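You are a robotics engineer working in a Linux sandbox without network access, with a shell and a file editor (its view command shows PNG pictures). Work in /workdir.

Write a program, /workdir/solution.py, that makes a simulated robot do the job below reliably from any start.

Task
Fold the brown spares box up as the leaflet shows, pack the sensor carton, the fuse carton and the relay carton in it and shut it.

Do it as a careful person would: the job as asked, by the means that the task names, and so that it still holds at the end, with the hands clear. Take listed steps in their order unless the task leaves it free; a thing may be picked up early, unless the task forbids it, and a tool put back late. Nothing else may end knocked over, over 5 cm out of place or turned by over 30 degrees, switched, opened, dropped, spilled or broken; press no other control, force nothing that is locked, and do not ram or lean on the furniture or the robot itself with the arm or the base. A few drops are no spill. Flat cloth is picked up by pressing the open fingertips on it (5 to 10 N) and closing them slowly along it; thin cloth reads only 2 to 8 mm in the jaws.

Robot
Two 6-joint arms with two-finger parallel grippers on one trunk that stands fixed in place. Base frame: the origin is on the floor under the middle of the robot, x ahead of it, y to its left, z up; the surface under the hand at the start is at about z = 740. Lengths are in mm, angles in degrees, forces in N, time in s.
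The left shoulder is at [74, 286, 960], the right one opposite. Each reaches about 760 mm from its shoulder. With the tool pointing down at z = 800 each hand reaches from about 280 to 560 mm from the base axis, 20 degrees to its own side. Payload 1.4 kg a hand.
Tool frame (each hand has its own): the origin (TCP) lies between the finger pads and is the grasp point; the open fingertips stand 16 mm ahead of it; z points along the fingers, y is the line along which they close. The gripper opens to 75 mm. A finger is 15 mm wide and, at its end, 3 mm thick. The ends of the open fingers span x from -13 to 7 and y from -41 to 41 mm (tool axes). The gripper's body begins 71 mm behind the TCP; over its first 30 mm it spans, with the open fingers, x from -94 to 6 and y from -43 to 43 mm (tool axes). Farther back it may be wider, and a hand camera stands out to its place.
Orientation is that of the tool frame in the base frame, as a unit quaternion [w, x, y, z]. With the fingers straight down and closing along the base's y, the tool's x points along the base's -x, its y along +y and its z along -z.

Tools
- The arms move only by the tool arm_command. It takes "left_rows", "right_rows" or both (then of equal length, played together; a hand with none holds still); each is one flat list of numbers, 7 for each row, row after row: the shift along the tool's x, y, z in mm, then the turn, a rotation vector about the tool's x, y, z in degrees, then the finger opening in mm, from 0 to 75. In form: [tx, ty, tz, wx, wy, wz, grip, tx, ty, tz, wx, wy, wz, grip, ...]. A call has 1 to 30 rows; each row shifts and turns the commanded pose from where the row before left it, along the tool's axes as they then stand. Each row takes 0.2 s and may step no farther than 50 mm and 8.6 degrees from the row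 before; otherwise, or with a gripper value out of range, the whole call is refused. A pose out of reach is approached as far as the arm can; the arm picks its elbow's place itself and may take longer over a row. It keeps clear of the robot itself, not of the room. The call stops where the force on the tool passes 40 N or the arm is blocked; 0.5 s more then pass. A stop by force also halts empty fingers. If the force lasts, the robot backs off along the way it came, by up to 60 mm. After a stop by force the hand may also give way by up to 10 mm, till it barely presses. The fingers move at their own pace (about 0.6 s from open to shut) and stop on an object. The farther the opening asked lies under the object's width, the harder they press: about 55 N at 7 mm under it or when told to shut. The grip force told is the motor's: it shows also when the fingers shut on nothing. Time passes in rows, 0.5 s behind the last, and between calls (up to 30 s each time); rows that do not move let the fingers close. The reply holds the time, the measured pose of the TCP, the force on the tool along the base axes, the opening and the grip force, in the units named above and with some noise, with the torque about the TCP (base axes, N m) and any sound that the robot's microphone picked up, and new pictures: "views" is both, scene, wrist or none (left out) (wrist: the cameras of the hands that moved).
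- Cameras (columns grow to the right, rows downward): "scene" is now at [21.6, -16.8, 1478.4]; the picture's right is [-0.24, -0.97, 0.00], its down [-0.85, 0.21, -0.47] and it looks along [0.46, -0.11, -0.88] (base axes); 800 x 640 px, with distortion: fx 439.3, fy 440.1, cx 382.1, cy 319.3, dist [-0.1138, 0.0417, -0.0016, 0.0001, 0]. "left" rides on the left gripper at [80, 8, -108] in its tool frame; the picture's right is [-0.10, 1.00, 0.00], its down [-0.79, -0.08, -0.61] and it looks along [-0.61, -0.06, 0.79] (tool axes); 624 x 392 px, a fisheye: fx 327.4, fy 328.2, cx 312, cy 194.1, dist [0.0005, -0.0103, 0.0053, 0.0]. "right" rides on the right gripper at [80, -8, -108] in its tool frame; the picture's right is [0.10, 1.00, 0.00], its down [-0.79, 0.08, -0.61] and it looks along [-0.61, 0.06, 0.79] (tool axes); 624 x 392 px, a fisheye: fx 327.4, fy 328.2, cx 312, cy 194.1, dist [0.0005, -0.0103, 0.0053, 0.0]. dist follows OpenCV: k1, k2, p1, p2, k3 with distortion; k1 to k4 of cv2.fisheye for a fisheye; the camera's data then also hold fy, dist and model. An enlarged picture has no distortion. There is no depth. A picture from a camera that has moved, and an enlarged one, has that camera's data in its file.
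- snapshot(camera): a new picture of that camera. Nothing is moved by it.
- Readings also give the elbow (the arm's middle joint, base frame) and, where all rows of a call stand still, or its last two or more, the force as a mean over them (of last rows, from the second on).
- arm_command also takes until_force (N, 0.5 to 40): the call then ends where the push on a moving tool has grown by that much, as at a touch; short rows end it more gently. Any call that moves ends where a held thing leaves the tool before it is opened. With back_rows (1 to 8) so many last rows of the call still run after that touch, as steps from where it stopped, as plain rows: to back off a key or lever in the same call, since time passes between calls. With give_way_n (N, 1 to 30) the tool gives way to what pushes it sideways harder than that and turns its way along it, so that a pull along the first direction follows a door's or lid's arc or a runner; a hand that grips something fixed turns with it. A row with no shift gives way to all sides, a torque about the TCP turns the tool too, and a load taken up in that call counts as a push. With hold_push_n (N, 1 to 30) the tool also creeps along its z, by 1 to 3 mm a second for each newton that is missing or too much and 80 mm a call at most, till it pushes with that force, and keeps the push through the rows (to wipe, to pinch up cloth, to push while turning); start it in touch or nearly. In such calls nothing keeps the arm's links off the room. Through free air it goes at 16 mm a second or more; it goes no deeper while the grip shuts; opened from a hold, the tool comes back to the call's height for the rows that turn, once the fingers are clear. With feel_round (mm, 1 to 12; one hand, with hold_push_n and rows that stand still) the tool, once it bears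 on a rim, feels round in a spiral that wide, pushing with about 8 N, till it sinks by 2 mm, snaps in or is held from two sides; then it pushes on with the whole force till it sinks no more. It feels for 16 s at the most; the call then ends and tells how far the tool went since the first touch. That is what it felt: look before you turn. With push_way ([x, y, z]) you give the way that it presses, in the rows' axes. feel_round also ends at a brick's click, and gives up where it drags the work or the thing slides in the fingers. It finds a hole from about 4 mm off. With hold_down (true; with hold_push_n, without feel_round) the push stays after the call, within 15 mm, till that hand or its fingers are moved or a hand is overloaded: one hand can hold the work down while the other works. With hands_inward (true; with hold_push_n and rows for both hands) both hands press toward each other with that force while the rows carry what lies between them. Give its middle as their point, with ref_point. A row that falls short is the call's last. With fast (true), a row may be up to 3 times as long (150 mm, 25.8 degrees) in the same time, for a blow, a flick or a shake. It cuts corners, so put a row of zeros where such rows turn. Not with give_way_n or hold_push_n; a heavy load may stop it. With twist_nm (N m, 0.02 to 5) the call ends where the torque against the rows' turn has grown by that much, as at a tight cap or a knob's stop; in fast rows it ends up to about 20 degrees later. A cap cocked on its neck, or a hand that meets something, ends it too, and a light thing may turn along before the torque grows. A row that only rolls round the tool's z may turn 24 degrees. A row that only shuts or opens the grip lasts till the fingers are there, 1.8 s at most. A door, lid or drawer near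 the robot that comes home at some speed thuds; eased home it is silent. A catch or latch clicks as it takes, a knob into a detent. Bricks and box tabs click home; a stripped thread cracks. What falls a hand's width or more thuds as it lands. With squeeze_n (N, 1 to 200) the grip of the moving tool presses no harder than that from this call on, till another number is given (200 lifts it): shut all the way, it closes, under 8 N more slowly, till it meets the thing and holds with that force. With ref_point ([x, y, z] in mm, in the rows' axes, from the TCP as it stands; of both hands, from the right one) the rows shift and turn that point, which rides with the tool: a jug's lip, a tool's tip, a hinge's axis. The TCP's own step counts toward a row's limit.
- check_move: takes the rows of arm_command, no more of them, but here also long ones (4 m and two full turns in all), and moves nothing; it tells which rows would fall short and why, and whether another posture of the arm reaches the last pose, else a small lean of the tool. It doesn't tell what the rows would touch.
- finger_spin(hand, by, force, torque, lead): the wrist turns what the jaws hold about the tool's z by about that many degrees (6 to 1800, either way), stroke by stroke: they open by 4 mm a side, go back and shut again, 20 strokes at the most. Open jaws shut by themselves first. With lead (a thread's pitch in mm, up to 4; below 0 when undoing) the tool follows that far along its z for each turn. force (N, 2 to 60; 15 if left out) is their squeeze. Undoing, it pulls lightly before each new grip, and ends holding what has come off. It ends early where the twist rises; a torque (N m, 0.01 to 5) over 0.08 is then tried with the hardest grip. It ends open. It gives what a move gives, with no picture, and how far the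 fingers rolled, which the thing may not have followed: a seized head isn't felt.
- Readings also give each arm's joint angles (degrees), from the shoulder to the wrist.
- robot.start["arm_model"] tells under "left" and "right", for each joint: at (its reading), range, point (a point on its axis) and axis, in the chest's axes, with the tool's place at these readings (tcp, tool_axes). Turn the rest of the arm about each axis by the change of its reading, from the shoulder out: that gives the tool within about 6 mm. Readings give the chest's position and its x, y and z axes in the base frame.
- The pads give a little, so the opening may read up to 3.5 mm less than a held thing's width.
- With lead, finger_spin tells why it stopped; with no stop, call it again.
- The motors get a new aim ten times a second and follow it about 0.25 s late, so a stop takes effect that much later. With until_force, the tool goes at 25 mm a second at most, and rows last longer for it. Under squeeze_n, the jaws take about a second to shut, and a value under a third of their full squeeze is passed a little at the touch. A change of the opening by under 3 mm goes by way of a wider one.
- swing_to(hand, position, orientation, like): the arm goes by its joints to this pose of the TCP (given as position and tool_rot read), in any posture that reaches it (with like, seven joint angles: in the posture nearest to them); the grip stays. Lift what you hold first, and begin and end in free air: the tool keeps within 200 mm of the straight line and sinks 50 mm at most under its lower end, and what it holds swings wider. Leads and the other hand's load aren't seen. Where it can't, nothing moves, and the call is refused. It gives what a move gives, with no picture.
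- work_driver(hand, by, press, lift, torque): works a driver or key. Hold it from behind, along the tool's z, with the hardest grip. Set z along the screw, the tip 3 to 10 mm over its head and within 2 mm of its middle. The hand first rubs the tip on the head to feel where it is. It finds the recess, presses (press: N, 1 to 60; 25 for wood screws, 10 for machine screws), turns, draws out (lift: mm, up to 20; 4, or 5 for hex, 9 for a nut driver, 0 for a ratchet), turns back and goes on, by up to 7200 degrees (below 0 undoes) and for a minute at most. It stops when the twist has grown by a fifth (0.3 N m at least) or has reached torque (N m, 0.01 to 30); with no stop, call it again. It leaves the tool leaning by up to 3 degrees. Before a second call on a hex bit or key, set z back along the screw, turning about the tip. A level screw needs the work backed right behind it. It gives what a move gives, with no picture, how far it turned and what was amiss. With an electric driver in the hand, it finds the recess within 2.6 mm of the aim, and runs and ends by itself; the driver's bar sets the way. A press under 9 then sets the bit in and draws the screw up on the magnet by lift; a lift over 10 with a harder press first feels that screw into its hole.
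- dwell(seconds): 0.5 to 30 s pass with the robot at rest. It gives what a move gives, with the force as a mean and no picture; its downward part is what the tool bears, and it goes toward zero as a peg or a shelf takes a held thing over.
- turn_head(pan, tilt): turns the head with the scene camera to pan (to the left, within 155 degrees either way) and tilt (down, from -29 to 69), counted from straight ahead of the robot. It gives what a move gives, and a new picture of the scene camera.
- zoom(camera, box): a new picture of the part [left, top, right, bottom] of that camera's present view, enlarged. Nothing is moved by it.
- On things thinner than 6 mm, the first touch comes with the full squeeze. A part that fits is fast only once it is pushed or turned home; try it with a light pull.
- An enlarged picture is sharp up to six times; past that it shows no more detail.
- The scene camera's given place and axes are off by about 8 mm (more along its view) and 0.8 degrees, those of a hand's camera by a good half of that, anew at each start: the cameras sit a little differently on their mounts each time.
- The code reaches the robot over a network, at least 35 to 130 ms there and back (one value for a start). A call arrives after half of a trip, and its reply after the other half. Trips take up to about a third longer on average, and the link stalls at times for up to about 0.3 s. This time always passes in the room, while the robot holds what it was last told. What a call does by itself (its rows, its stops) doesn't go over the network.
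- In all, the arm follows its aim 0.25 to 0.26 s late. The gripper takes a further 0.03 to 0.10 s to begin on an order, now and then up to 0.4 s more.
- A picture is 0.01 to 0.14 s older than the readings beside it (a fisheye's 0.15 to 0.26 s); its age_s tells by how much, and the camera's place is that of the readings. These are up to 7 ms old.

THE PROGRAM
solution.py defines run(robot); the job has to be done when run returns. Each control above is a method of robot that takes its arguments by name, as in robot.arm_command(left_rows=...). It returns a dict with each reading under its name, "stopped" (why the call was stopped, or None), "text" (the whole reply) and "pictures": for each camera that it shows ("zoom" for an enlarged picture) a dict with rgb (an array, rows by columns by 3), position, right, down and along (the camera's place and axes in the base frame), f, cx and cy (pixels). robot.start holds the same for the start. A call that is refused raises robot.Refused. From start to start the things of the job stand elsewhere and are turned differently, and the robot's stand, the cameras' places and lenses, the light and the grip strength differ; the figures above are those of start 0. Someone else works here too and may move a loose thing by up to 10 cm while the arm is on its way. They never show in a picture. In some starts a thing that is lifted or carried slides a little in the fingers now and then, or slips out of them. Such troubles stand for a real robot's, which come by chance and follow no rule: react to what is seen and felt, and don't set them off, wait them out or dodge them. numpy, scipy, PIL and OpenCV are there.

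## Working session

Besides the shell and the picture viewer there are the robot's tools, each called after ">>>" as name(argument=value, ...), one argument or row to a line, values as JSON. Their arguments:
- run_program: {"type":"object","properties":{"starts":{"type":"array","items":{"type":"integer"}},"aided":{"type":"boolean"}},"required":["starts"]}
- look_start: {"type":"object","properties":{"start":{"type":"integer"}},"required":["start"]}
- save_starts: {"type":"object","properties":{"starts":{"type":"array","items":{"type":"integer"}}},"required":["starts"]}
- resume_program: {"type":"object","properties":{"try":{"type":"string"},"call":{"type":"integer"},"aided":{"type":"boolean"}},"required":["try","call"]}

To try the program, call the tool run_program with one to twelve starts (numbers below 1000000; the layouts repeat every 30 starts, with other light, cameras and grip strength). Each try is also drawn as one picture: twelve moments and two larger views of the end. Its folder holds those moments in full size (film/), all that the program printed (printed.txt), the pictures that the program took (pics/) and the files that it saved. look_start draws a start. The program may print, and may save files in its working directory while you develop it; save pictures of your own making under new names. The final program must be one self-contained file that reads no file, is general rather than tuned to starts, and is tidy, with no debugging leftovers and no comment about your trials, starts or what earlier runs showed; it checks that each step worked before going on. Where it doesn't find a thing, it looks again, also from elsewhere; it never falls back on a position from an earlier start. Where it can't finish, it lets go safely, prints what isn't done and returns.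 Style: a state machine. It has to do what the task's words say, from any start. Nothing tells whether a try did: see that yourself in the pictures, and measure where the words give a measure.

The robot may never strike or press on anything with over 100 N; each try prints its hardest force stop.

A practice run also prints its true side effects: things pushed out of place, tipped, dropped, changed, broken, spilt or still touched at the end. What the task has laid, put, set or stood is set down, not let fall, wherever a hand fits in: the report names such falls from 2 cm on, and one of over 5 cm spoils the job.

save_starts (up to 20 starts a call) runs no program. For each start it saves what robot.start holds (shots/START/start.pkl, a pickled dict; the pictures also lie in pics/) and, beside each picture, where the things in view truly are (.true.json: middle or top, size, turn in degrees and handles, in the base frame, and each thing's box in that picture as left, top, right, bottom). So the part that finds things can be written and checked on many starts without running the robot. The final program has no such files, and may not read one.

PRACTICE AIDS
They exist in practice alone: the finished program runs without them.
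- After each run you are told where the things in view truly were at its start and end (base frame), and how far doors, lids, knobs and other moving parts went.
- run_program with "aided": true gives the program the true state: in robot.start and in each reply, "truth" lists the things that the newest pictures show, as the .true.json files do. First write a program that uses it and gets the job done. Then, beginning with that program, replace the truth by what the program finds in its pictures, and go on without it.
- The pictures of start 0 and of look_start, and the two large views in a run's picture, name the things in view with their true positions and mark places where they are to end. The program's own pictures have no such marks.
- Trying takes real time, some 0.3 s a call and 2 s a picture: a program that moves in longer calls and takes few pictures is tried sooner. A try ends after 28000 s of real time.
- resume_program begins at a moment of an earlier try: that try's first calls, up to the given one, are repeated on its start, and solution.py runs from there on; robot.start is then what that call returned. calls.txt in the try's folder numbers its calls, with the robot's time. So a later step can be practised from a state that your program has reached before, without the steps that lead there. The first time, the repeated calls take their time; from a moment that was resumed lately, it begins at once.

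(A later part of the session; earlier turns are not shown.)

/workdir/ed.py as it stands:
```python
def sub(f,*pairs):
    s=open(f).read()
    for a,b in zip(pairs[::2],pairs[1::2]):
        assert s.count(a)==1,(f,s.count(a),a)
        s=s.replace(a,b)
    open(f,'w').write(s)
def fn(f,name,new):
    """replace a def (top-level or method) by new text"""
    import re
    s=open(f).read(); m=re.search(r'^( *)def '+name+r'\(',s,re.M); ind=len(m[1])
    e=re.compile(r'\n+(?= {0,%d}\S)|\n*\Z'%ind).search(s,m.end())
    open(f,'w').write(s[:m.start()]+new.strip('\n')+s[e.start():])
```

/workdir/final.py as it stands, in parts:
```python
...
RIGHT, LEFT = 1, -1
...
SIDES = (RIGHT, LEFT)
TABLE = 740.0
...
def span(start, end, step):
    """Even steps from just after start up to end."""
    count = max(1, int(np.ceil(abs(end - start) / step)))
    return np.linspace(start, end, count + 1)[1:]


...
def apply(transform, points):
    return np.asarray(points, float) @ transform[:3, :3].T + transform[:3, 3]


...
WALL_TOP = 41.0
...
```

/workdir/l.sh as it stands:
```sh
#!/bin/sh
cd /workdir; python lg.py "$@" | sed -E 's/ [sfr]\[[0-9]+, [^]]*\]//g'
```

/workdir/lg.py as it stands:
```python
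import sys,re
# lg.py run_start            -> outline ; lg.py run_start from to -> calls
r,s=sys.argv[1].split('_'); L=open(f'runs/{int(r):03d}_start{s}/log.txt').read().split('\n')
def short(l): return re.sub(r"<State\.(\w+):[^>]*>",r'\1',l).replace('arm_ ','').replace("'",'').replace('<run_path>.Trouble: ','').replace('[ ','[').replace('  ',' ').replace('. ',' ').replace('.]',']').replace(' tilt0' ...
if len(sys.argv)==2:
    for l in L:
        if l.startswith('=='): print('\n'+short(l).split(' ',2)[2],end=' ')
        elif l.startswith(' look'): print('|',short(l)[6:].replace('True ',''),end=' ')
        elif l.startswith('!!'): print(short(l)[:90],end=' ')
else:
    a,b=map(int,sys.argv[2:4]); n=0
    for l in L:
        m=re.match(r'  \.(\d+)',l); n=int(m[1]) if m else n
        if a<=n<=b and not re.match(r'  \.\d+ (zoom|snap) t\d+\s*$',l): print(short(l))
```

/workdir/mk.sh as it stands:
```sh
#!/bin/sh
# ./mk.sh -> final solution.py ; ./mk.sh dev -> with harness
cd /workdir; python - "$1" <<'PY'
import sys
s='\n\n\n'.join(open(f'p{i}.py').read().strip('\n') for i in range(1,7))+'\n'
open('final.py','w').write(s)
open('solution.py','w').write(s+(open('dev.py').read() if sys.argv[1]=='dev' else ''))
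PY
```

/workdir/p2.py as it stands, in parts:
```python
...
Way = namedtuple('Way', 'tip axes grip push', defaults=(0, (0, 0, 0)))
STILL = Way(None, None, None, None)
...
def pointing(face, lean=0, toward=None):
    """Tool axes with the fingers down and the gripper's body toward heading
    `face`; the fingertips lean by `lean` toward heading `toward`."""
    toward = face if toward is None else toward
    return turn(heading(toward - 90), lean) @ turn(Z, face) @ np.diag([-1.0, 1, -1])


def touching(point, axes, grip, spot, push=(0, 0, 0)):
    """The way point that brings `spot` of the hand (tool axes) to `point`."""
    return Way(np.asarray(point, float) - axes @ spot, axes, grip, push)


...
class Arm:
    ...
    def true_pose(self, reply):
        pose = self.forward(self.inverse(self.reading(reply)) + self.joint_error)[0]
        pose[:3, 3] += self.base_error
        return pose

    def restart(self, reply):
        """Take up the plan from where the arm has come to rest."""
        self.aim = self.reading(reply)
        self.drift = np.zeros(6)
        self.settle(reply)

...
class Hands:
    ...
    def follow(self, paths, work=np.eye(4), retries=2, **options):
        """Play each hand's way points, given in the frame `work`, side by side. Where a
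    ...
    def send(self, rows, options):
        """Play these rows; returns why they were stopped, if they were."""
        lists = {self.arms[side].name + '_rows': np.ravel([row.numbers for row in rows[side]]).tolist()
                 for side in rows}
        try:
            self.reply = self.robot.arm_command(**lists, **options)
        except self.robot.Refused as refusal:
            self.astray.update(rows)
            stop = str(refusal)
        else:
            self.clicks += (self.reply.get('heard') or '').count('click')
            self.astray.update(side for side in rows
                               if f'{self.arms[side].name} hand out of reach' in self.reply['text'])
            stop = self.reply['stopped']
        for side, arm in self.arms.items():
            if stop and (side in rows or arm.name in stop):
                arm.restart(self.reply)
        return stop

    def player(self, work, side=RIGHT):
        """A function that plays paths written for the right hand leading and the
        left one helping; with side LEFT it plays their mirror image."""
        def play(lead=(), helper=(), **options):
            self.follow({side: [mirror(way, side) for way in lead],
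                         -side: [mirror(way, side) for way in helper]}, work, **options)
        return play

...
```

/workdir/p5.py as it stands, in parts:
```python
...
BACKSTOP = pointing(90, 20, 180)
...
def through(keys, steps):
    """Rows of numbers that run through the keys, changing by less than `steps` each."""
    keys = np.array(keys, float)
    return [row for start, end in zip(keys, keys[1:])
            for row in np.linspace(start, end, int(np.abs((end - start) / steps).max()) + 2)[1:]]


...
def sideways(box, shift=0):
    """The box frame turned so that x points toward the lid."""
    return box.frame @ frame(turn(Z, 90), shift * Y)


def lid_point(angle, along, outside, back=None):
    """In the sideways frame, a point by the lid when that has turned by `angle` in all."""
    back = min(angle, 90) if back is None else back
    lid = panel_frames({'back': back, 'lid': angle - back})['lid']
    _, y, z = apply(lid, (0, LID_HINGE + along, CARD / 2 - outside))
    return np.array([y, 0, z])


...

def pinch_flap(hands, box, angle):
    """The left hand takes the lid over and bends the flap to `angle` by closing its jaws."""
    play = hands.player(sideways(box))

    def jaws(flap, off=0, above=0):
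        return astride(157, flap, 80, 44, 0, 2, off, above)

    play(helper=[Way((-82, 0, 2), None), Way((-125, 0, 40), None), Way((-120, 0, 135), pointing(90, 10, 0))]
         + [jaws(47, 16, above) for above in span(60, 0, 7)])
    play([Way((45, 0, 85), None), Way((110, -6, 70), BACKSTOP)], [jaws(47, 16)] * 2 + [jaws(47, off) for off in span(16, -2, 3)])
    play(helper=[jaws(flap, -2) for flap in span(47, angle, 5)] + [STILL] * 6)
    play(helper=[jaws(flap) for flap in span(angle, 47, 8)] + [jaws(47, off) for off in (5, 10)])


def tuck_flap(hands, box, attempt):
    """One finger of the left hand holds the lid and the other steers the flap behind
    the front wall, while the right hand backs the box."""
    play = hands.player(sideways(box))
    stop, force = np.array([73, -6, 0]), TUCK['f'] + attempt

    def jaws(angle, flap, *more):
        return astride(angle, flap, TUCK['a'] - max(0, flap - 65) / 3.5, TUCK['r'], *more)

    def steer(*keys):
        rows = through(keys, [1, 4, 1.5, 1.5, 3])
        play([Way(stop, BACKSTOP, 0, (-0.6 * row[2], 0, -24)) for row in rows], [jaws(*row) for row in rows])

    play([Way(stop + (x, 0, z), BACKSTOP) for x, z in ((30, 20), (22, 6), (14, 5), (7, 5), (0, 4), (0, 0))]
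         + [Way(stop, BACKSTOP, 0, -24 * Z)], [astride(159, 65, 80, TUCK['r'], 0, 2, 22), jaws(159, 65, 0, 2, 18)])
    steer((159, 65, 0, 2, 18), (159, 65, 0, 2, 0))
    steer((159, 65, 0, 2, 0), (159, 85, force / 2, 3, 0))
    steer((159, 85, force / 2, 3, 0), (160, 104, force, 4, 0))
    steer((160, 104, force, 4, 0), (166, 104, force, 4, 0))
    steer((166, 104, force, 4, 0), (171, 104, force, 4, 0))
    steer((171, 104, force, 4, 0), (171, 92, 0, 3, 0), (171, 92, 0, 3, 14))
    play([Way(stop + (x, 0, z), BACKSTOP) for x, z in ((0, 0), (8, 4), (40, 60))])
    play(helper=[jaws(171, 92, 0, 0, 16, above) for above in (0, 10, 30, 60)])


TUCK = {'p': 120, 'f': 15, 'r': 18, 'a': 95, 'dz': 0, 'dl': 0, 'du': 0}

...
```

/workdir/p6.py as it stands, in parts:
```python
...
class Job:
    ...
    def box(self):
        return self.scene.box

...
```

```bash
cd /workdir && cat > /tmp/e.py <<'EOF'
from ed import *
fn('p5.py','pinch_flap','''def on_lid(angle, along, grip, lean, inward=0, down=2, above=0):
    """The inner fingertip on the lid; the hand leans by `lean` against the lid's normal."""
    point = lid_point(angle, along, 2, 90 - min(inward, 4)) + (TUCK['du'], 0, above + TUCK['dz'])
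    return touching(point, pointing(90, lean + angle - 180, 0), grip, -grip / 2 * Y, (inward, 0, -down))


def pinch_flap(hands, box, grip):
    """The left hand takes the lid over and bends the flap further by closing its jaws to `grip`."""
    play = hands.player(sideways(box))

    def path(*keys):
        return [on_lid(*row) for row in through(keys, [1, 3, 3, 4])]

    play(helper=[Way((-82, 0, 2), None), Way((-125, 0, 40), None), Way((-120, 0, 135), pointing(90, 10, 0))]
         + [on_lid(157, 98, 75, 32, above=above) for above in span(60, 0, 7)])
    play([Way((45, 0, 85), None), Way((110, -6, 70), BACKSTOP)], [STILL] * 2 + path((157, 98, 75, 32), (157, 84, 67, 31)))
    play(helper=path((157, 84, 67, 31), (157, 85, 52, 47), (157, 85, grip, 60)) + [STILL] * 8)
    play(helper=path((157, 85, grip, 60), (157, 88, 55, 46), (157, 90, 75, 32), (158, 92, 75, 3)))
''')
fn('p5.py','astride','')
fn('p5.py','tuck_flap','''def tuck_flap(hands, box, attempt):
    """One finger of the left hand holds the lid and the other steers the flap behind
    the front wall, while the right hand backs the box."""
    play = hands.player(sideways(box))
    stop, force = np.array([73, -6, 0]), TUCK['f'] + attempt

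    def steer(*keys):
        rows = through(keys, [1, 3, 3, 3, 1.5, 1.5])
        play([Way(stop, BACKSTOP, 0, (-0.5 * row[4], 0, -24)) for row in rows], [on_lid(*row) for row in rows])

    play([Way(stop + (x, 0, z), BACKSTOP) for x, z in ((30, 20), (22, 6), (14, 5), (7, 5), (0, 4), (0, 0))]
         + [Way(stop, BACKSTOP, 0, -24 * Z)], [on_lid(159, 106, 75, 3), on_lid(159, 106, 62, 3), on_lid(159, 106, 50, 3)])
    steer((159, 106, 50, 3, 0, 2), (159, 106, 50, 20, 0, 2), (159, 95, 50, 20, 0, 2))
    steer((159, 95, 50, 20, 0, 2), (159, 91, 48, 23, force / 2, 3))
    steer((159, 91, 48, 23, force / 2, 3), (160, 88, 46, 25, force, 4))
    steer((160, 88, 46, 25, force, 4), (166, 88, 46, 25, force, 4))
    steer((166, 88, 46, 25, force, 4), (171, 88, 46, 25, force, 4))
    steer((171, 88, 46, 25, force, 4), (171, 90, 52, 22, 0, 3), (171, 90, 70, 10, 0, 3))
    play([Way(stop + (x, 0, z), BACKSTOP) for x, z in ((0, 0), (8, 4), (40, 60))])
    play(helper=[on_lid(171, 90, 70, 10, 0, 0, above) for above in (0, 10, 30, 60)])
''')
sub('p5.py',"'p': 120","'p': 38")
import re
s=open('p5.py').read(); open('p5.py','w').write(re.sub(r"\n{4,}","\n\n\n",s))
EOF
PYTHONPATH=. python /tmp/e.py; ./mk.sh dev
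```

```text
(no output)
```

>>> resume_program(
  try="071_start32",
  call=218,
  aided=true,
)

```text
start 32: the program ran to its end; ended at 714 s after 14 calls; force stops 0; side effects: spares box flap is still touched; picture: runs/081_start32/film.png
truly, at the start (base frame, mm): brown spares box middle [403.0, -2.0, 741.0], turned 2.0 degrees; sensor carton middle [341.0, 378.0, 752.0], turned -14.0 degrees; brown spares box inside top [403.0, 0.0, 743.0], turned 2.0 degrees; fuse carton middle [317.0, -222.0, 750.0], turned 34.0 degrees; relay carton middle [570.0, -187.0, 753.0], turned -65.0 degrees; brown spares box inner wall middle [407.0, -137.0, 741.0], turned to 0.0 degrees (shut 90.0, open 0.0); brown spares box wall top middle [407.0, -115.0, 741.0], turned to -0.0 degrees (shut 90.0, open 0.0); brown spares box front wall middle [406.0, -93.0, 741.0], turned to -0.0 degrees (shut 90.0, open 0.0); brown spares box left front ear middle [286.0, -97.0, 741.0], turned to 0.0 degrees (shut 90.0, open 0.0); brown spares box left back ear middle [280.0, 84.0, 741.0], turned to 0.0 degrees (shut 90.0, open 0.0); brown spares box left lid wing middle [287.0, 173.0, 741.0], turned to 0.0 degrees (shut 90.0, open 0.0); brown spares box back wall middle [400.0, 89.0, 741.0], turned to -0.0 degrees (shut 90.0, open 0.0); brown spares box lid middle [398.0, 174.0, 741.0], turned to 0.0 degrees (shut 90.0, open 0.0); brown spares box left side middle [283.0, -6.0, 741.0], turned to 0.0 degrees (shut 90.0, open 0.0); brown spares box right front ear middle [526.0, -90.0, 741.0], turned to 0.0 degrees (shut 90.0, open 0.0); brown spares box lid flap middle [395.0, 255.0, 741.0], turned to 0.0 degrees (shut 90.0, open 0.0)
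truly, at the end (base frame, mm): brown spares box middle [372.0, 8.0, 741.0], turned -179.0 degrees; sensor carton middle [433.0, 15.0, 755.0], turned -179.0 degrees; brown spares box inside top [372.0, 7.0, 743.0], turned -179.0 degrees; fuse carton middle [372.0, 8.0, 753.0], turned 0.0 degrees; relay carton middle [313.0, 9.0, 756.0], turned -178.0 degrees; brown spares box lid flap middle [371.0, 48.0, 851.0], turned to 71.4 degrees (shut 90.0, open 0.0); brown spares box lid middle [372.0, -17.0, 819.0], turned to 62.8 degrees (shut 90.0, open 0.0); brown spares box back wall middle [373.0, -67.0, 760.0], turned to 79.9 degrees (shut 90.0, open 0.0); brown spares box right back ear middle [294.0, -61.0, 760.0], turned to 89.1 degrees (shut 90.0, open 0.0); brown spares box wall top middle [371.0, 77.0, 780.0], turned to 89.7 degrees (shut 90.0, open 0.0); brown spares box right lid wing middle [278.0, -8.0, 810.0], turned to 100.3 degrees (shut 90.0, open 0.0); brown spares box left lid wing middle [467.0, -5.0, 810.0], turned to 99.8 degrees (shut 90.0, open 0.0); brown spares box left back ear middle [452.0, -59.0, 760.0], turned to 88.9 degrees (shut 90.0, open 0.0); brown spares box inner wall middle [371.0, 73.0, 761.0], turned to 89.3 degrees (shut 90.0, open 0.0); brown spares box front wall middle [371.0, 80.0, 761.0], turned to 89.2 degrees (shut 90.0, open 0.0); brown spares box right side middle [271.0, 7.0, 761.0], turned to 91.8 degrees (shut 90.0, open 0.0)
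truly, parts that move: brown spares box inner wall turns from 90 (shut) to 0 (open) degrees: 0 at the start, 0 to 89.3 on the way, 89.3 at the end; brown spares box wall top turns from 90 (shut) to 0 (open) degrees: -0 at the start, -0 to 89.7 on the way, 89.7 at the end; brown spares box front wall turns from 90 (shut) to 0 (open) degrees: -0 at the start, -0 to 89.2 on the way, 89.2 at the end; brown spares box left front ear turns from 90 (shut) to 0 (open) degrees: 0 at the start, 0 to 0 on the way, 0 at the end; brown spares box left back ear turns from 90 (shut) to 0 (open) degrees: 0 at the start, 0 to 90 on the way, 88.9 at the end; brown spares box left lid wing turns from 90 (shut) to 0 (open) degrees: 0 at the start, 0 to 99.9 on the way, 99.8 at the end; brown spares box back wall turns from 90 (shut) to 0 (open) degrees: -0 at the start, -0 to 90.7 on the way, 79.9 at the end; brown spares box lid turns from 90 (shut) to 0 (open) degrees: 0 at the start, 0 to 65.8 on the way, 62.8 at the end
Trouble while shutting the lid: a hand fell short of its way
Trouble while letting go: a hand fell short of its way
Not done: shutting the lid
SHUT t713 {'clear': 2, 'slide': 2, '(wing, 1)': 2, '(wing, -1)': 2}
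```

```bash
cd /workdir && ./l.sh 81_32 223 260
```

```text
 .223 t689 r[0 12 70] e[0 -5 2] F[0 0 4] g0/45 l[4 -79 -2] e[4 -3 -2] F[2 -6 19] g0/44 LBE=90 L=60
 .224 t694 r[3 13 65] e[3 -4 -3] F[0 0 3] g0/45 l[3 -59 76] e[3 -4 2] F[0 0 3] g75/0 L=65 box[374 -18 -87]
 .225 t698 r[10 108 68] e[4 -2 -2] F[3 0 0] g0/45 l[2 -37 76] e[2 1 6] F[5 -5 3] g68/5 BW=87 LF=60
 .226 t701 l[0 -20 69] e[0 1 5] F[4 -1 -1] g38/4 !stopped in row 12 (left hand): the held thing left the tool; the commanded pose is now the measured one LF=126 r[317, -16, 756, -87
 .227 t703 l[-1 -22 68] e[-1 0 4] F[-1 0 4] g38/4 
 .228 t708 l[-1 -42 89] e[-1 7 0] F[6 -6 1] g72/0 BW=91 LF=69 box[376 -17 -88]
 .229 t710 r[12 72 2] e[6 -1 2] F[3 2 2] g0/44 l[1 -51 91] e[1 -1 3] F[6 -8 1] g50/0 !right hand OOR: row 7 (row 7: the arm would meet the other arm; short by 5.0 mm and 0.0 degrees) BW=88 f[372, 0, 753, -90
!! TROUBLE a hand fell short of its way
 .230 t711 r[12 71 2] e[6 -15 -108] F[4 2 2] g0/45 l[1 -51 91] e[1 -13 -35] F[8 -9 0] g50/1 !right hand OOR: row 1 (row 1: the arm would meet the other arm; short by 18.0 mm and 3.0 degrees) 
 .231 t713 r[15 81 27] e[9 -20 -121] F[0 -1 -2] g40/0 l[2 -38 106] e[2 -12 -58] F[0 0 0] g75/0 BW=80 L=63 LF=71 box[372  8 -89]
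== SHUT (trouble, SHUT) 0 t713 ck218
```

```bash
cd /workdir && cat > /tmp/e.py <<'EOF'
from ed import *
sub('p5.py',"'p': 38","'p': 42","Way((110, -6, 70), BACKSTOP)","Way((140, -6, 70), BACKSTOP)",
"(157, 90, 75, 32), (158, 92, 75, 3)))","(157, 90, 75, 32), (158, 92, 75, 7),\n                     (159, 106, 50, 7), (159, 106, 50, 20)))",
""", [on_lid(159, 106, 75, 3), on_lid(159, 106, 62, 3), on_lid(159, 106, 50, 3)])
    steer((159, 106, 50, 3, 0, 2), (159""",""")
    steer((159""","((30, 20), (22, 6)","((40, 20), (22, 6)")
EOF
PYTHONPATH=. python /tmp/e.py; ./mk.sh dev
```

```text
(no output)
```

>>> resume_program(
  try="071_start32",
  call=218,
  aided=true,
)

```text
start 32: the program ran to its end; ended at 737 s after 21 calls; force stops 0; side effects: spares box lid is still touched; picture: runs/082_start32/film.png
truly, at the start (base frame, mm): brown spares box middle [403.0, -2.0, 741.0], turned 2.0 degrees; sensor carton middle [341.0, 378.0, 752.0], turned -14.0 degrees; brown spares box inside top [403.0, 0.0, 743.0], turned 2.0 degrees; fuse carton middle [317.0, -222.0, 750.0], turned 34.0 degrees; relay carton middle [570.0, -187.0, 753.0], turned -65.0 degrees; brown spares box inner wall middle [407.0, -137.0, 741.0], turned to 0.0 degrees (shut 90.0, open 0.0); brown spares box wall top middle [407.0, -115.0, 741.0], turned to -0.0 degrees (shut 90.0, open 0.0); brown spares box front wall middle [406.0, -93.0, 741.0], turned to -0.0 degrees (shut 90.0, open 0.0); brown spares box left front ear middle [286.0, -97.0, 741.0], turned to 0.0 degrees (shut 90.0, open 0.0); brown spares box left back ear middle [280.0, 84.0, 741.0], turned to 0.0 degrees (shut 90.0, open 0.0); brown spares box left lid wing middle [287.0, 173.0, 741.0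], turned to 0.0 degrees (shut 90.0, open 0.0); brown spares box back wall middle [400.0, 89.0, 741.0], turned to -0.0 degrees (shut 90.0, open 0.0); brown spares box lid middle [398.0, 174.0, 741.0], turned to 0.0 degrees (shut 90.0, open 0.0); brown spares box left side middle [283.0, -6.0, 741.0], turned to 0.0 degrees (shut 90.0, open 0.0); brown spares box right front ear middle [526.0, -90.0, 741.0], turned to 0.0 degrees (shut 90.0, open 0.0); brown spares box lid flap middle [395.0, 255.0, 741.0], turned to 0.0 degrees (shut 90.0, open 0.0)
truly, at the end (base frame, mm): brown spares box middle [380.0, -38.0, 741.0], turned -178.0 degrees; sensor carton middle [441.0, -30.0, 755.0], turned -178.0 degrees; brown spares box inside top [380.0, -40.0, 743.0], turned -178.0 degrees; fuse carton middle [380.0, -38.0, 753.0], turned 1.0 degrees; relay carton middle [321.0, -38.0, 756.0], turned -177.0 degrees; brown spares box lid flap middle [378.0, 3.0, 852.0], turned to 62.2 degrees (shut 90.0, open 0.0); brown spares box back wall middle [382.0, -113.0, 760.0], turned to 79.5 degrees (shut 90.0, open 0.0); brown spares box right back ear middle [303.0, -109.0, 760.0], turned to 89.0 degrees (shut 90.0, open 0.0); brown spares box lid middle [381.0, -63.0, 819.0], turned to 63.6 degrees (shut 90.0, open 0.0); brown spares box wall top middle [377.0, 31.0, 780.0], turned to 89.6 degrees (shut 90.0, open 0.0); brown spares box inner wall middle [377.0, 27.0, 761.0], turned to 89.3 degrees (shut 90.0, open 0.0); brown spares box front wall middle [377.0, 34.0, 761.0], turned to 89.2 degrees (shut 90.0, open 0.0); brown spares box right lid wing middle [286.0, -56.0, 809.0], turned to 100.3 degrees (shut 90.0, open 0.0); brown spares box left back ear middle [461.0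, -104.0, 760.0], turned to 88.9 degrees (shut 90.0, open 0.0); brown spares box right side middle [279.0, -41.0, 761.0], turned to 91.8 degrees (shut 90.0, open 0.0); brown spares box left lid wing middle [475.0, -49.0, 809.0], turned to 99.8 degrees (shut 90.0, open 0.0)
truly, parts that move: brown spares box inner wall turns from 90 (shut) to 0 (open) degrees: 0 at the start, 0 to 89.3 on the way, 89.3 at the end; brown spares box wall top turns from 90 (shut) to 0 (open) degrees: -0 at the start, -0 to 89.7 on the way, 89.6 at the end; brown spares box front wall turns from 90 (shut) to 0 (open) degrees: -0 at the start, -0 to 89.2 on the way, 89.2 at the end; brown spares box left front ear turns from 90 (shut) to 0 (open) degrees: 0 at the start, 0 to 0 on the way, 0 at the end; brown spares box left back ear turns from 90 (shut) to 0 (open) degrees: 0 at the start, 0 to 90 on the way, 88.9 at the end; brown spares box left lid wing turns from 90 (shut) to 0 (open) degrees: 0 at the start, 0 to 99.9 on the way, 99.8 at the end; brown spares box back wall turns from 90 (shut) to 0 (open) degrees: -0 at the start, -0 to 90.7 on the way, 79.5 at the end; brown spares box lid turns from 90 (shut) to 0 (open) degrees: 0 at the start, 0 to 82.4 on the way, 63.6 at the end
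Not done: shutting the lid
SHUT t737 {'clear': 2, 'slide': 2, '(wing, 1)': 2, '(wing, -1)': 2}
```

```bash
cd /workdir && ./l.sh 82_32 225 260
```

```text
 .225 t699 r[11 138 68] e[5 -2 -2] F[1 -1 -2] g0/43 l[2 -39 76] e[2 -1 6] F[5 -6 3] g68/6 BW=86 LF=57 box[374 -17 -87]
 .226 t702 l[0 -23 67] e[0 -1 4] F[3 -2 0] g46/3 !stopped in row 11 (left hand): the held thing left the tool; the commanded pose is now the measured one LF=105 r[316, -17, 756, -87
 .227 t704 l[-1 -21 69] e[-1 2 7] F[0 -1 4] g42/4 LF=110 box[375 -17 -88]
 .228 t711 l[-1 -37 92] e[-1 15 12] F[2 -4 0] g50/0 !stopped in row 30 (left hand): the held thing left the tool; the commanded pose is now the measured one LF=92 r[318, -10, 756, -
 .229 t713 l[2 -49 79] e[2 2 -1] F[-5 5 1] g50/0 BW=90 L=69 LF=64 box[374 -15 -87]
 .230 t716 r[25 94 -5] e[19 21 -5] F[0 10 32] g0/42 l[2 -49 78] e[2 3 -2] F[-5 3 1] g50/1 
 .231 t717 r[26 94 -5] e[20 21 -5] F[3 10 32] g0/43 l[1 -39 79] e[1 3 3] F[5 -7 2] g50/0 BW=89 box[376 -22 -88]
 .232 t720 r[26 93 -5] e[20 20 -5] F[2 14 32] g0/43 l[0 -15 74] e[0 19 1] F[-5 3 0] g48/1 L=74 LF=75 box[379 -44 -87]
 .233 t721 r[24 92 -3] e[18 19 -3] F[-3 16 33] g0/43 l[0 -5 75] e[0 26 5] F[-6 1 2] g47/2 LF=107
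 .234 t723 r[24 92 -3] e[18 19 -3] F[-3 15 32] g0/43 l[0 -6 64] e[0 27 6] F[-6 1 2] g47/2 L=77 LF=110
 .235 t725 r[24 92 -3] e[18 19 -3] F[-3 16 32] g0/43 l[-1 -8 54] e[-1 27 5] F[-6 0 0] g47/2 L=82
 .236 t730 r[26 94 -5] e[20 21 -5] F[0 9 32] g0/42 l[-3 -37 58] e[-3 15 2] F[5 -4 1] g70/0 BW=90 L=79 LF=62 box[380 -41 -87]
 .237 t732 r[15 108 49] e[9 -5 -11] F[1 0 -2] g0/43 l[-2 -39 58] e[-2 13 3] F[5 -5 2] g70/0 box[380 -40 -88]
 .238 t733 l[-4 -40 116] e[-4 12 1] F[0 0 -2] g70/1 BW=80 L=63 box[380 -38 -88]
 .239 dwel t737 
```

```bash
cd /workdir && cat > /tmp/e.py <<'EOF'
from ed import *
sub('p2.py',"""        for side, arm in self.arms.items():
            if stop and (side in rows or arm.name in stop):
                arm.restart(self.reply)
""","""        if stop:
            for arm in self.arms.values():
                arm.restart(self.reply)
""","            self.astray.update(rows)\n","            self.astray.update(SIDES)\n")
fn('p5.py','pinch_flap','''def pinch_flap(hands, box, grip):
    """The left hand takes the lid over and bends the flap further by closing its jaws to `grip`."""
    play = hands.player(sideways(box))

    def path(*keys):
        return [on_lid(*row) for row in through(keys, [1, 3, 3, 5])]

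    play(helper=[Way((-82, 0, 2), None), Way((-125, 0, 40), None), Way((-120, 0, 135), pointing(90, 10, 0))]
         + [on_lid(156, 102, 75, 32, above=above) for above in span(60, 0, 7)])
    play([Way((45, 0, 85), None), Way((140, -6, 70), BACKSTOP)], [STILL] * 2 + path((156, 102, 75, 32), (156, 92, 59, 33)))
    play(helper=path((156, 92, 59, 33), (156, 93, 47, 48), (156, 93, grip, 62)) + [STILL] * 8)
    play(helper=path((156, 93, grip, 62), (156, 96, 50, 46), (157, 98, 75, 30), (159, 98, 75, 12), (159, 98, 56, 16)))
''')
fn('p5.py','tuck_flap','''def tuck_flap(hands, box, attempt):
    """One finger of the left hand holds the lid and the other steers the flap behind
    the front wall, while the right hand backs the box."""
    play = hands.player(sideways(box))
    stop, force = np.array([70, -6, 0]), TUCK['f'] + attempt

    def steer(*keys):
        rows = through(keys, [1, 3, 3, 3, 1.5, 1.5])
        play([Way(stop, BACKSTOP, 0, (-0.5 * row[4], 0, -24)) for row in rows], [on_lid(*row) for row in rows])

    play([Way(stop + (x, 0, z), BACKSTOP) for x, z in ((36, 25), (26, 10), (16, 6), (8, 5), (0, 4), (0, 0))]
         + [Way(stop, BACKSTOP, 0, -24 * Z)])
    steer((159, 98, 56, 16, 0, 2), (159, 95, 48, 20, 1, 2))
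    steer((159, 95, 48, 20, 1, 2), (160, 93, 40, 27, force, 4))
    steer((160, 93, 40, 27, force, 4), (168, 93, 40, 27, force, 4))
    steer((168, 93, 40, 27, force, 4), (175, 93, 40, 27, force, 7))
    steer((175, 93, 40, 27, force, 7), (176, 95, 44, 22, 0, 9))
    steer((176, 95, 44, 22, 0, 9), (180, 96, 50, -10, 0, 14))
    play([Way(stop + (x, 0, z), BACKSTOP) for x, z in ((0, 0), (8, 4), (50, 60))])
    play(helper=[on_lid(180, 96, 50, -10, 0, 0, above) for above in (0, 10, 30, 60)])
''')
sub('p5.py',"'p': 42","'p': 36")
EOF
PYTHONPATH=. python /tmp/e.py; sed -i 's/"tmax":700/"tmax":745/' cfg.json; ./mk.sh dev
```

```text
(no output)
```

>>> resume_program(
  try="071_start32",
  call=218,
  aided=true,
)

```text
start 32: the program ran to its end; ended at 753 s after 26 calls; force stops 0; side effects: none; picture: runs/083_start32/film.png
truly, at the start (base frame, mm): brown spares box middle [403.0, -2.0, 741.0], turned 2.0 degrees; sensor carton middle [341.0, 378.0, 752.0], turned -14.0 degrees; brown spares box inside top [403.0, 0.0, 743.0], turned 2.0 degrees; fuse carton middle [317.0, -222.0, 750.0], turned 34.0 degrees; relay carton middle [570.0, -187.0, 753.0], turned -65.0 degrees; brown spares box inner wall middle [407.0, -137.0, 741.0], turned to 0.0 degrees (shut 90.0, open 0.0); brown spares box wall top middle [407.0, -115.0, 741.0], turned to -0.0 degrees (shut 90.0, open 0.0); brown spares box front wall middle [406.0, -93.0, 741.0], turned to -0.0 degrees (shut 90.0, open 0.0); brown spares box left front ear middle [286.0, -97.0, 741.0], turned to 0.0 degrees (shut 90.0, open 0.0); brown spares box left back ear middle [280.0, 84.0, 741.0], turned to 0.0 degrees (shut 90.0, open 0.0); brown spares box left lid wing middle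 [287.0, 173.0, 741.0], turned to 0.0 degrees (shut 90.0, open 0.0); brown spares box back wall middle [400.0, 89.0, 741.0], turned to -0.0 degrees (shut 90.0, open 0.0); brown spares box lid middle [398.0, 174.0, 741.0], turned to 0.0 degrees (shut 90.0, open 0.0); brown spares box left side middle [283.0, -6.0, 741.0], turned to 0.0 degrees (shut 90.0, open 0.0); brown spares box right front ear middle [526.0, -90.0, 741.0], turned to 0.0 degrees (shut 90.0, open 0.0); brown spares box lid flap middle [395.0, 255.0, 741.0], turned to 0.0 degrees (shut 90.0, open 0.0)
truly, at the end (base frame, mm): brown spares box middle [379.0, -15.0, 741.0], turned -179.0 degrees; sensor carton middle [440.0, -39.0, 755.0], turned -178.0 degrees; brown spares box inside top [379.0, -17.0, 743.0], turned -179.0 degrees; fuse carton middle [378.0, -51.0, 753.0], turned 1.0 degrees; relay carton middle [327.0, -54.0, 756.0], turned 172.0 degrees; brown spares box lid flap middle [380.0, -55.0, 901.0], turned to 61.8 degrees (shut 90.0, open 0.0); brown spares box wall top middle [378.0, 53.0, 780.0], turned to 87.9 degrees (shut 90.0, open 0.0); brown spares box lid middle [381.0, -90.0, 835.0], turned to 55.9 degrees (shut 90.0, open 0.0); brown spares box inner wall middle [378.0, 49.0, 761.0], turned to 91.0 degrees (shut 90.0, open 0.0); brown spares box front wall middle [378.0, 57.0, 761.0], turned to 89.2 degrees (shut 90.0, open 0.0); brown spares box right lid wing middle [285.0, -77.0, 833.0], turned to 97.3 degrees (shut 90.0, open 0.0); brown spares box left lid wing middle [476.0, -74.0, 833.0], turned to 96.6 degrees (shut 90.0, open 0.0); brown spares box right side middle [278.0, -17.0, 761.0], turned to 91.8 degrees (shut 90.0, open 0.0); brown spares box left side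 middle [480.0, -13.0, 761.0], turned to 91.1 degrees (shut 90.0, open 0.0); brown spares box right back ear middle [301.0, -86.0, 760.0], turned to 87.9 degrees (shut 90.0, open 0.0); brown spares box back wall middle [381.0, -99.0, 757.0], turned to 52.0 degrees (shut 90.0, open 0.0)
truly, parts that move: brown spares box inner wall turns from 90 (shut) to 0 (open) degrees: 0 at the start, 0 to 91.4 on the way, 91 at the end; brown spares box wall top turns from 90 (shut) to 0 (open) degrees: -0 at the start, -0 to 89.7 on the way, 87.9 at the end; brown spares box front wall turns from 90 (shut) to 0 (open) degrees: -0 at the start, -0 to 89.8 on the way, 89.2 at the end; brown spares box left front ear turns from 90 (shut) to 0 (open) degrees: 0 at the start, 0 to 0 on the way, 0 at the end; brown spares box left back ear turns from 90 (shut) to 0 (open) degrees: 0 at the start, 0 to 90 on the way, 87.4 at the end; brown spares box left lid wing turns from 90 (shut) to 0 (open) degrees: 0 at the start, 0 to 99.9 on the way, 96.6 at the end; brown spares box back wall turns from 90 (shut) to 0 (open) degrees: -0 at the start, -0 to 90.7 on the way, 52 at the end; brown spares box lid turns from 90 (shut) to 0 (open) degrees: 0 at the start, 0 to 93.5 on the way, 55.9 at the end
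Not done: shutting the lid
SHUT t753 {'clear': 2, 'slide': 2, '(wing, 1)': 2, '(wing, -1)': 2, '(carry, <State.SHUT: shutting the lid>)': 2}
```

```bash
cd /workdir && ./l.sh 83_32 225 260
```

```text
 .225 t699 r[10 139 69] e[4 -1 -1] F[0 -1 -2] g0/42 l[0 -34 81] e[0 7 7] F[3 -4 4] g59/9 BW=82 L=69 LF=59 box[376 -22 -87]
 .226 t702 l[-2 -21 80] e[-2 6 11] F[2 -1 0] g39/4 !stopped in row 11 (left hand): the held thing left the tool; the commanded pose is now the measured one BW=88 L=59 LF=104 r[318,
 .227 t702 l[-4 -17 85] e[-4 10 17] F[0 1 1] g40/0 !stopped in row 2 (left hand): the held thing left the tool; the commanded pose is now the measured one BW=86 L=57 LF=93 r[319, -
 .228 t704 l[-5 -17 83] e[-5 10 15] F[-1 1 6] g37/8 BW=84 L=60 LF=67 box[377 -19 -88]
 .229 t711 l[-2 -48 74] e[-2 -1 -5] F[-4 4 0] g56/0 BW=91 L=72 LF=54 box[377 -16 -88]
 .230 t714 r[9 72 -3] e[3 2 -3] F[2 3 23] g0/42 l[-2 -48 74] e[-2 -1 -5] F[-5 4 1] g56/0 
 .231 t715 r[9 72 -3] e[3 2 -3] F[4 4 24] g0/43 l[2 -46 70] e[2 -6 -6] F[-6 5 1] g48/0 L=75 LF=57 box[377 -18 -88]
 .232 t717 r[9 71 -2] e[3 1 -2] F[1 9 22] g0/42 l[8 -31 71] e[8 1 0] F[-6 -2 2] g41/4 BW=85 L=80 LF=97 box[375 -22 -86]
 .233 t720 r[9 71 -2] e[3 1 -2] F[-1 8 24] g0/43 l[7 -35 52] e[7 1 -4] F[-6 -2 0] g41/4 L=87
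 .234 t723 r[9 71 -2] e[3 1 -2] F[1 7 22] g0/42 l[7 -34 41] e[7 3 -1] F[-4 -5 3] g40/2 L=92 LF=108
 .235 t726 r[9 72 -2] e[3 2 -2] F[-1 2 23] g0/42 l[4 -38 39] e[4 6 -2] F[4 0 5] g44/0 box[376 -22 -87]
 .236 t729 r[9 72 -3] e[3 2 -3] F[1 4 22] g0/43 l[5 -30 60] e[5 19 14] F[3 -7 15] g51/0 LLW=98 LF=100 RLW=98 box[377 -17 -87] tilt13
 .237 t732 r[4 121 59] e[-2 1 -1] F[1 0 -2] g0/43 l[5 -30 60] e[5 20 14] F[1 -4 16] g51/0 box[377 -18 -87] tilt13
 .238 t733 l[1 -47 97] e[1 2 -10] F[0 0 -4] g50/0 LF=109 box[381 15 -87] tilt31
 .239 dwel t737 box[379 19 -87] tilt33
 .240 t739 r[26 169 220] e[-2 1 0] F[0 -1 0] g0/42 l[9 -159 220] e[-4 -4 0] F[-5 1 1] g0/45 RBE=88 BW=52 L=56 LF=62 box[372 41 -86]
 look True 0.98 [388 40 -86] [16 -2 0] BW=56/52 L=53/56 LF=54/62
== SHUT (carry, SHUT) 1 t739 ck239
 .242 t743 l[39 -263 199] e[0 1 -1] F[-4 -1 0] g0/45 LBE=87
 .243 t749 r[2 -71 20] e[2 -3 2] F[3 5 2] g9/40 IW=91
 .244 t753 r[-6 -8 196] e[-3 1 -12] F[1 0 -4] g32/0 box[379 -15 -89]
```

```bash
cd /workdir
cat > /tmp/e.py <<'EOF'
from ed import *
fn('p5.py','pinch_flap','''def take_lid_over(hands, box, *hold):
    """The left hand comes down on the lid and the right one leaves it."""
    play = hands.player(sideways(box))
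    play(helper=[Way((-82, 0, 2), None), Way((-125, 0, 40), None), Way((-120, 0, 135), pointing(90, 10, 0))]
         + [on_lid(*hold, above=above) for above in span(60, 0, 7)])
    play([Way((45, 0, 85), None), Way((140, -6, 70), BACKSTOP)])


def pinch_flap(hands, box):
    """Bend a flap that has sprung back too far by closing the jaws on its edge and the lid."""
    def play(*keys):
        hands.follow({LEFT: [on_lid(*row) for row in through(keys, [1, 3, 2.5, 5])] + [STILL] * 4}, sideways(box))

    take_lid_over(hands, box, 157, 102, 75, 32)
    play((157, 102, 75, 32), (157, 85, 67, 31), (157, 85, 52, 47), (157, 85, 42, 60))
    play((157, 85, 42, 60), (157, 88, 55, 46), (157, 90, 75, 32), (158, 92, 75, 7), (159, 125, 75, 7))
''')
fn('p5.py','tuck_flap','''def tuck_flap(hands, box, attempt):
    """One finger of the left hand holds the lid and the other steers the flap behind
    the front wall, stopping short of the gap, while the right hand backs the box."""
    play = hands.player(sideways(box))
    stop, force = np.array([70, -6, 0]), TUCK['f'] + attempt

    def steer(*keys):
        rows = through(keys, [1, 3, 3, 3, 1.5, 1.5])
        play([Way(stop, BACKSTOP, 0, (-0.5 * row[4], 0, -24)) for row in rows], [on_lid(*row) for row in rows])

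    def tucked(angle):
        return angle, 92, 42, 27, force, 4

    ready = (159, 112, 42, 24, 0, 2)
    if box['flap'] < 52:
        pinch_flap(hands, box)
    else:
        take_lid_over(hands, box, *ready)
    play([Way(stop + (x, 0, z), BACKSTOP) for x, z in ((50, 40), (26, 10), (16, 6), (8, 5), (0, 4), (0, 0))]
         + [Way(stop, BACKSTOP, 0, -24 * Z)], [on_lid(*ready)])
    angle = 165
    steer(ready, (159, 106, 42, 24, 1, 2), tucked(160), tucked(angle))
    for _ in range(4):
        spare = apply(hands.arms[LEFT].true_pose(hands.reply), 21 * Y)[2] - TABLE - WALL_TOP - TUCK['dz']
        if spare < 5:
            break
        steer(tucked(angle), tucked(angle := angle + (spare - 3) / 2.6))
    steer(tucked(angle), (angle, 98, 56, 23, -4, 4), (angle, 98, 66, 18, 0, 3))
    play([Way(stop + (x, 0, z), BACKSTOP) for x, z in ((0, 0), (8, 4), (50, 60))])
    play(helper=[on_lid(angle, 98, 66, 18, 0, 0, above) for above in (0, 10, 30, 60)])
''')
EOF
PYTHONPATH=. python /tmp/e.py; python --version; ./mk.sh dev
```

```text
Python 3.13.15
```

>>> resume_program(
  try="071_start32",
  call=218,
  aided=true,
)

```text
start 32: the program crashed; ended at 690 s after 5 calls; force stops 0; side effects: spares box lid is still touched; picture: runs/084_start32/film.png
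truly, at the start (base frame, mm): brown spares box middle [403.0, -2.0, 741.0], turned 2.0 degrees; sensor carton middle [341.0, 378.0, 752.0], turned -14.0 degrees; brown spares box inside top [403.0, 0.0, 743.0], turned 2.0 degrees; fuse carton middle [317.0, -222.0, 750.0], turned 34.0 degrees; relay carton middle [570.0, -187.0, 753.0], turned -65.0 degrees; brown spares box inner wall middle [407.0, -137.0, 741.0], turned to 0.0 degrees (shut 90.0, open 0.0); brown spares box wall top middle [407.0, -115.0, 741.0], turned to -0.0 degrees (shut 90.0, open 0.0); brown spares box front wall middle [406.0, -93.0, 741.0], turned to -0.0 degrees (shut 90.0, open 0.0); brown spares box left front ear middle [286.0, -97.0, 741.0], turned to 0.0 degrees (shut 90.0, open 0.0); brown spares box left back ear middle [280.0, 84.0, 741.0], turned to 0.0 degrees (shut 90.0, open 0.0); brown spares box left lid wing middle [287.0, 173.0, 741.0], turned to 0.0 degrees (shut 90.0, open 0.0); brown spares box back wall middle [400.0, 89.0, 741.0], turned to -0.0 degrees (shut 90.0, open 0.0); brown spares box lid middle [398.0, 174.0, 741.0], turned to 0.0 degrees (shut 90.0, open 0.0); brown spares box left side middle [283.0, -6.0, 741.0], turned to 0.0 degrees (shut 90.0, open 0.0); brown spares box right front ear middle [526.0, -90.0, 741.0], turned to 0.0 degrees (shut 90.0, open 0.0); brown spares box lid flap middle [395.0, 255.0, 741.0], turned to 0.0 degrees (shut 90.0, open 0.0)
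truly, at the end (base frame, mm): brown spares box middle [374.0, -18.0, 741.0], turned -177.0 degrees; sensor carton middle [435.0, -8.0, 755.0], turned -177.0 degrees; brown spares box inside top [374.0, -19.0, 743.0], turned -177.0 degrees; fuse carton middle [374.0, -18.0, 753.0], turned 2.0 degrees; relay carton middle [316.0, -19.0, 756.0], turned -176.0 degrees; brown spares box front wall middle [370.0, 54.0, 761.0], turned to 89.2 degrees (shut 90.0, open 0.0); brown spares box lid middle [375.0, -31.0, 813.0], turned to 59.7 degrees (shut 90.0, open 0.0); brown spares box inner wall middle [371.0, 47.0, 761.0], turned to 89.2 degrees (shut 90.0, open 0.0); brown spares box wall top middle [371.0, 51.0, 780.0], turned to 89.7 degrees (shut 90.0, open 0.0); brown spares box back wall middle [378.0, -89.0, 761.0], turned to 90.7 degrees (shut 90.0, open 0.0); brown spares box lid flap middle [371.0, 41.0, 841.0], turned to 47.1 degrees (shut 90.0, open 0.0); brown spares box right lid wing middle [280.0, -27.0, 802.0], turned to 100.4 degrees (shut 90.0, open 0.0); brown spares box left lid wing middle [469.0, -17.0, 802.0], turned to 99.9 degrees (shut 90.0, open 0.0); brown spares box right back ear middle [298.0, -90.0, 760.0], turned to 90.0 degrees (shut 90.0, open 0.0); brown spares box left back ear middle [457.0, -82.0, 760.0], turned to 90.0 degrees (shut 90.0, open 0.0); brown spares box right side middle [273.0, -23.0, 761.0], turned to 91.9 degrees (shut 90.0, open 0.0)
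truly, parts that move: brown spares box inner wall turns from 90 (shut) to 0 (open) degrees: 0 at the start, 0 to 89.2 on the way, 89.2 at the end; brown spares box wall top turns from 90 (shut) to 0 (open) degrees: -0 at the start, -0 to 89.7 on the way, 89.7 at the end; brown spares box front wall turns from 90 (shut) to 0 (open) degrees: -0 at the start, -0 to 89.2 on the way, 89.2 at the end; brown spares box left front ear turns from 90 (shut) to 0 (open) degrees: 0 at the start, 0 to 0 on the way, 0 at the end; brown spares box left back ear turns from 90 (shut) to 0 (open) degrees: 0 at the start, 0 to 90 on the way, 90 at the end; brown spares box left lid wing turns from 90 (shut) to 0 (open) degrees: 0 at the start, 0 to 99.9 on the way, 99.9 at the end; brown spares box back wall turns from 90 (shut) to 0 (open) degrees: -0 at the start, -0 to 90.7 on the way, 90.7 at the end; brown spares box lid turns from 90 (shut) to 0 (open) degrees: 0 at the start, 0 to 59.7 on the way, 59.7 at the end
Traceback (most recent call last):
  File "solution.py", line 1888, in run
    job.run()
    ~~~~~~~^^
  File "solution.py", line 1812, in run
    self.step()
    ~~~~~~~~~^^
  File "solution.py", line 1886, in _step
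    step()
    ~~~~^^
  File "solution.py", line 1795, in step
    self.state = getattr(self, self.state.name.lower())() or self.state
                 ~~~~~~~~~~~~~~~~~~~~~~~~~~~~~~~~~~~~~~^^
  File "solution.py", line 1785, in shut
    pinch_flap(self.hands, self.box, TUCK['p'])
    ~~~~~~~~~~^^^^^^^^^^^^^^^^^^^^^^^^^^^^^^^^^
TypeError: pinch_flap() takes 2 positional arguments but 3 were given
```

```bash
cd /workdir && ./l.sh 84_32 225 260
```

```text
(no output)
```

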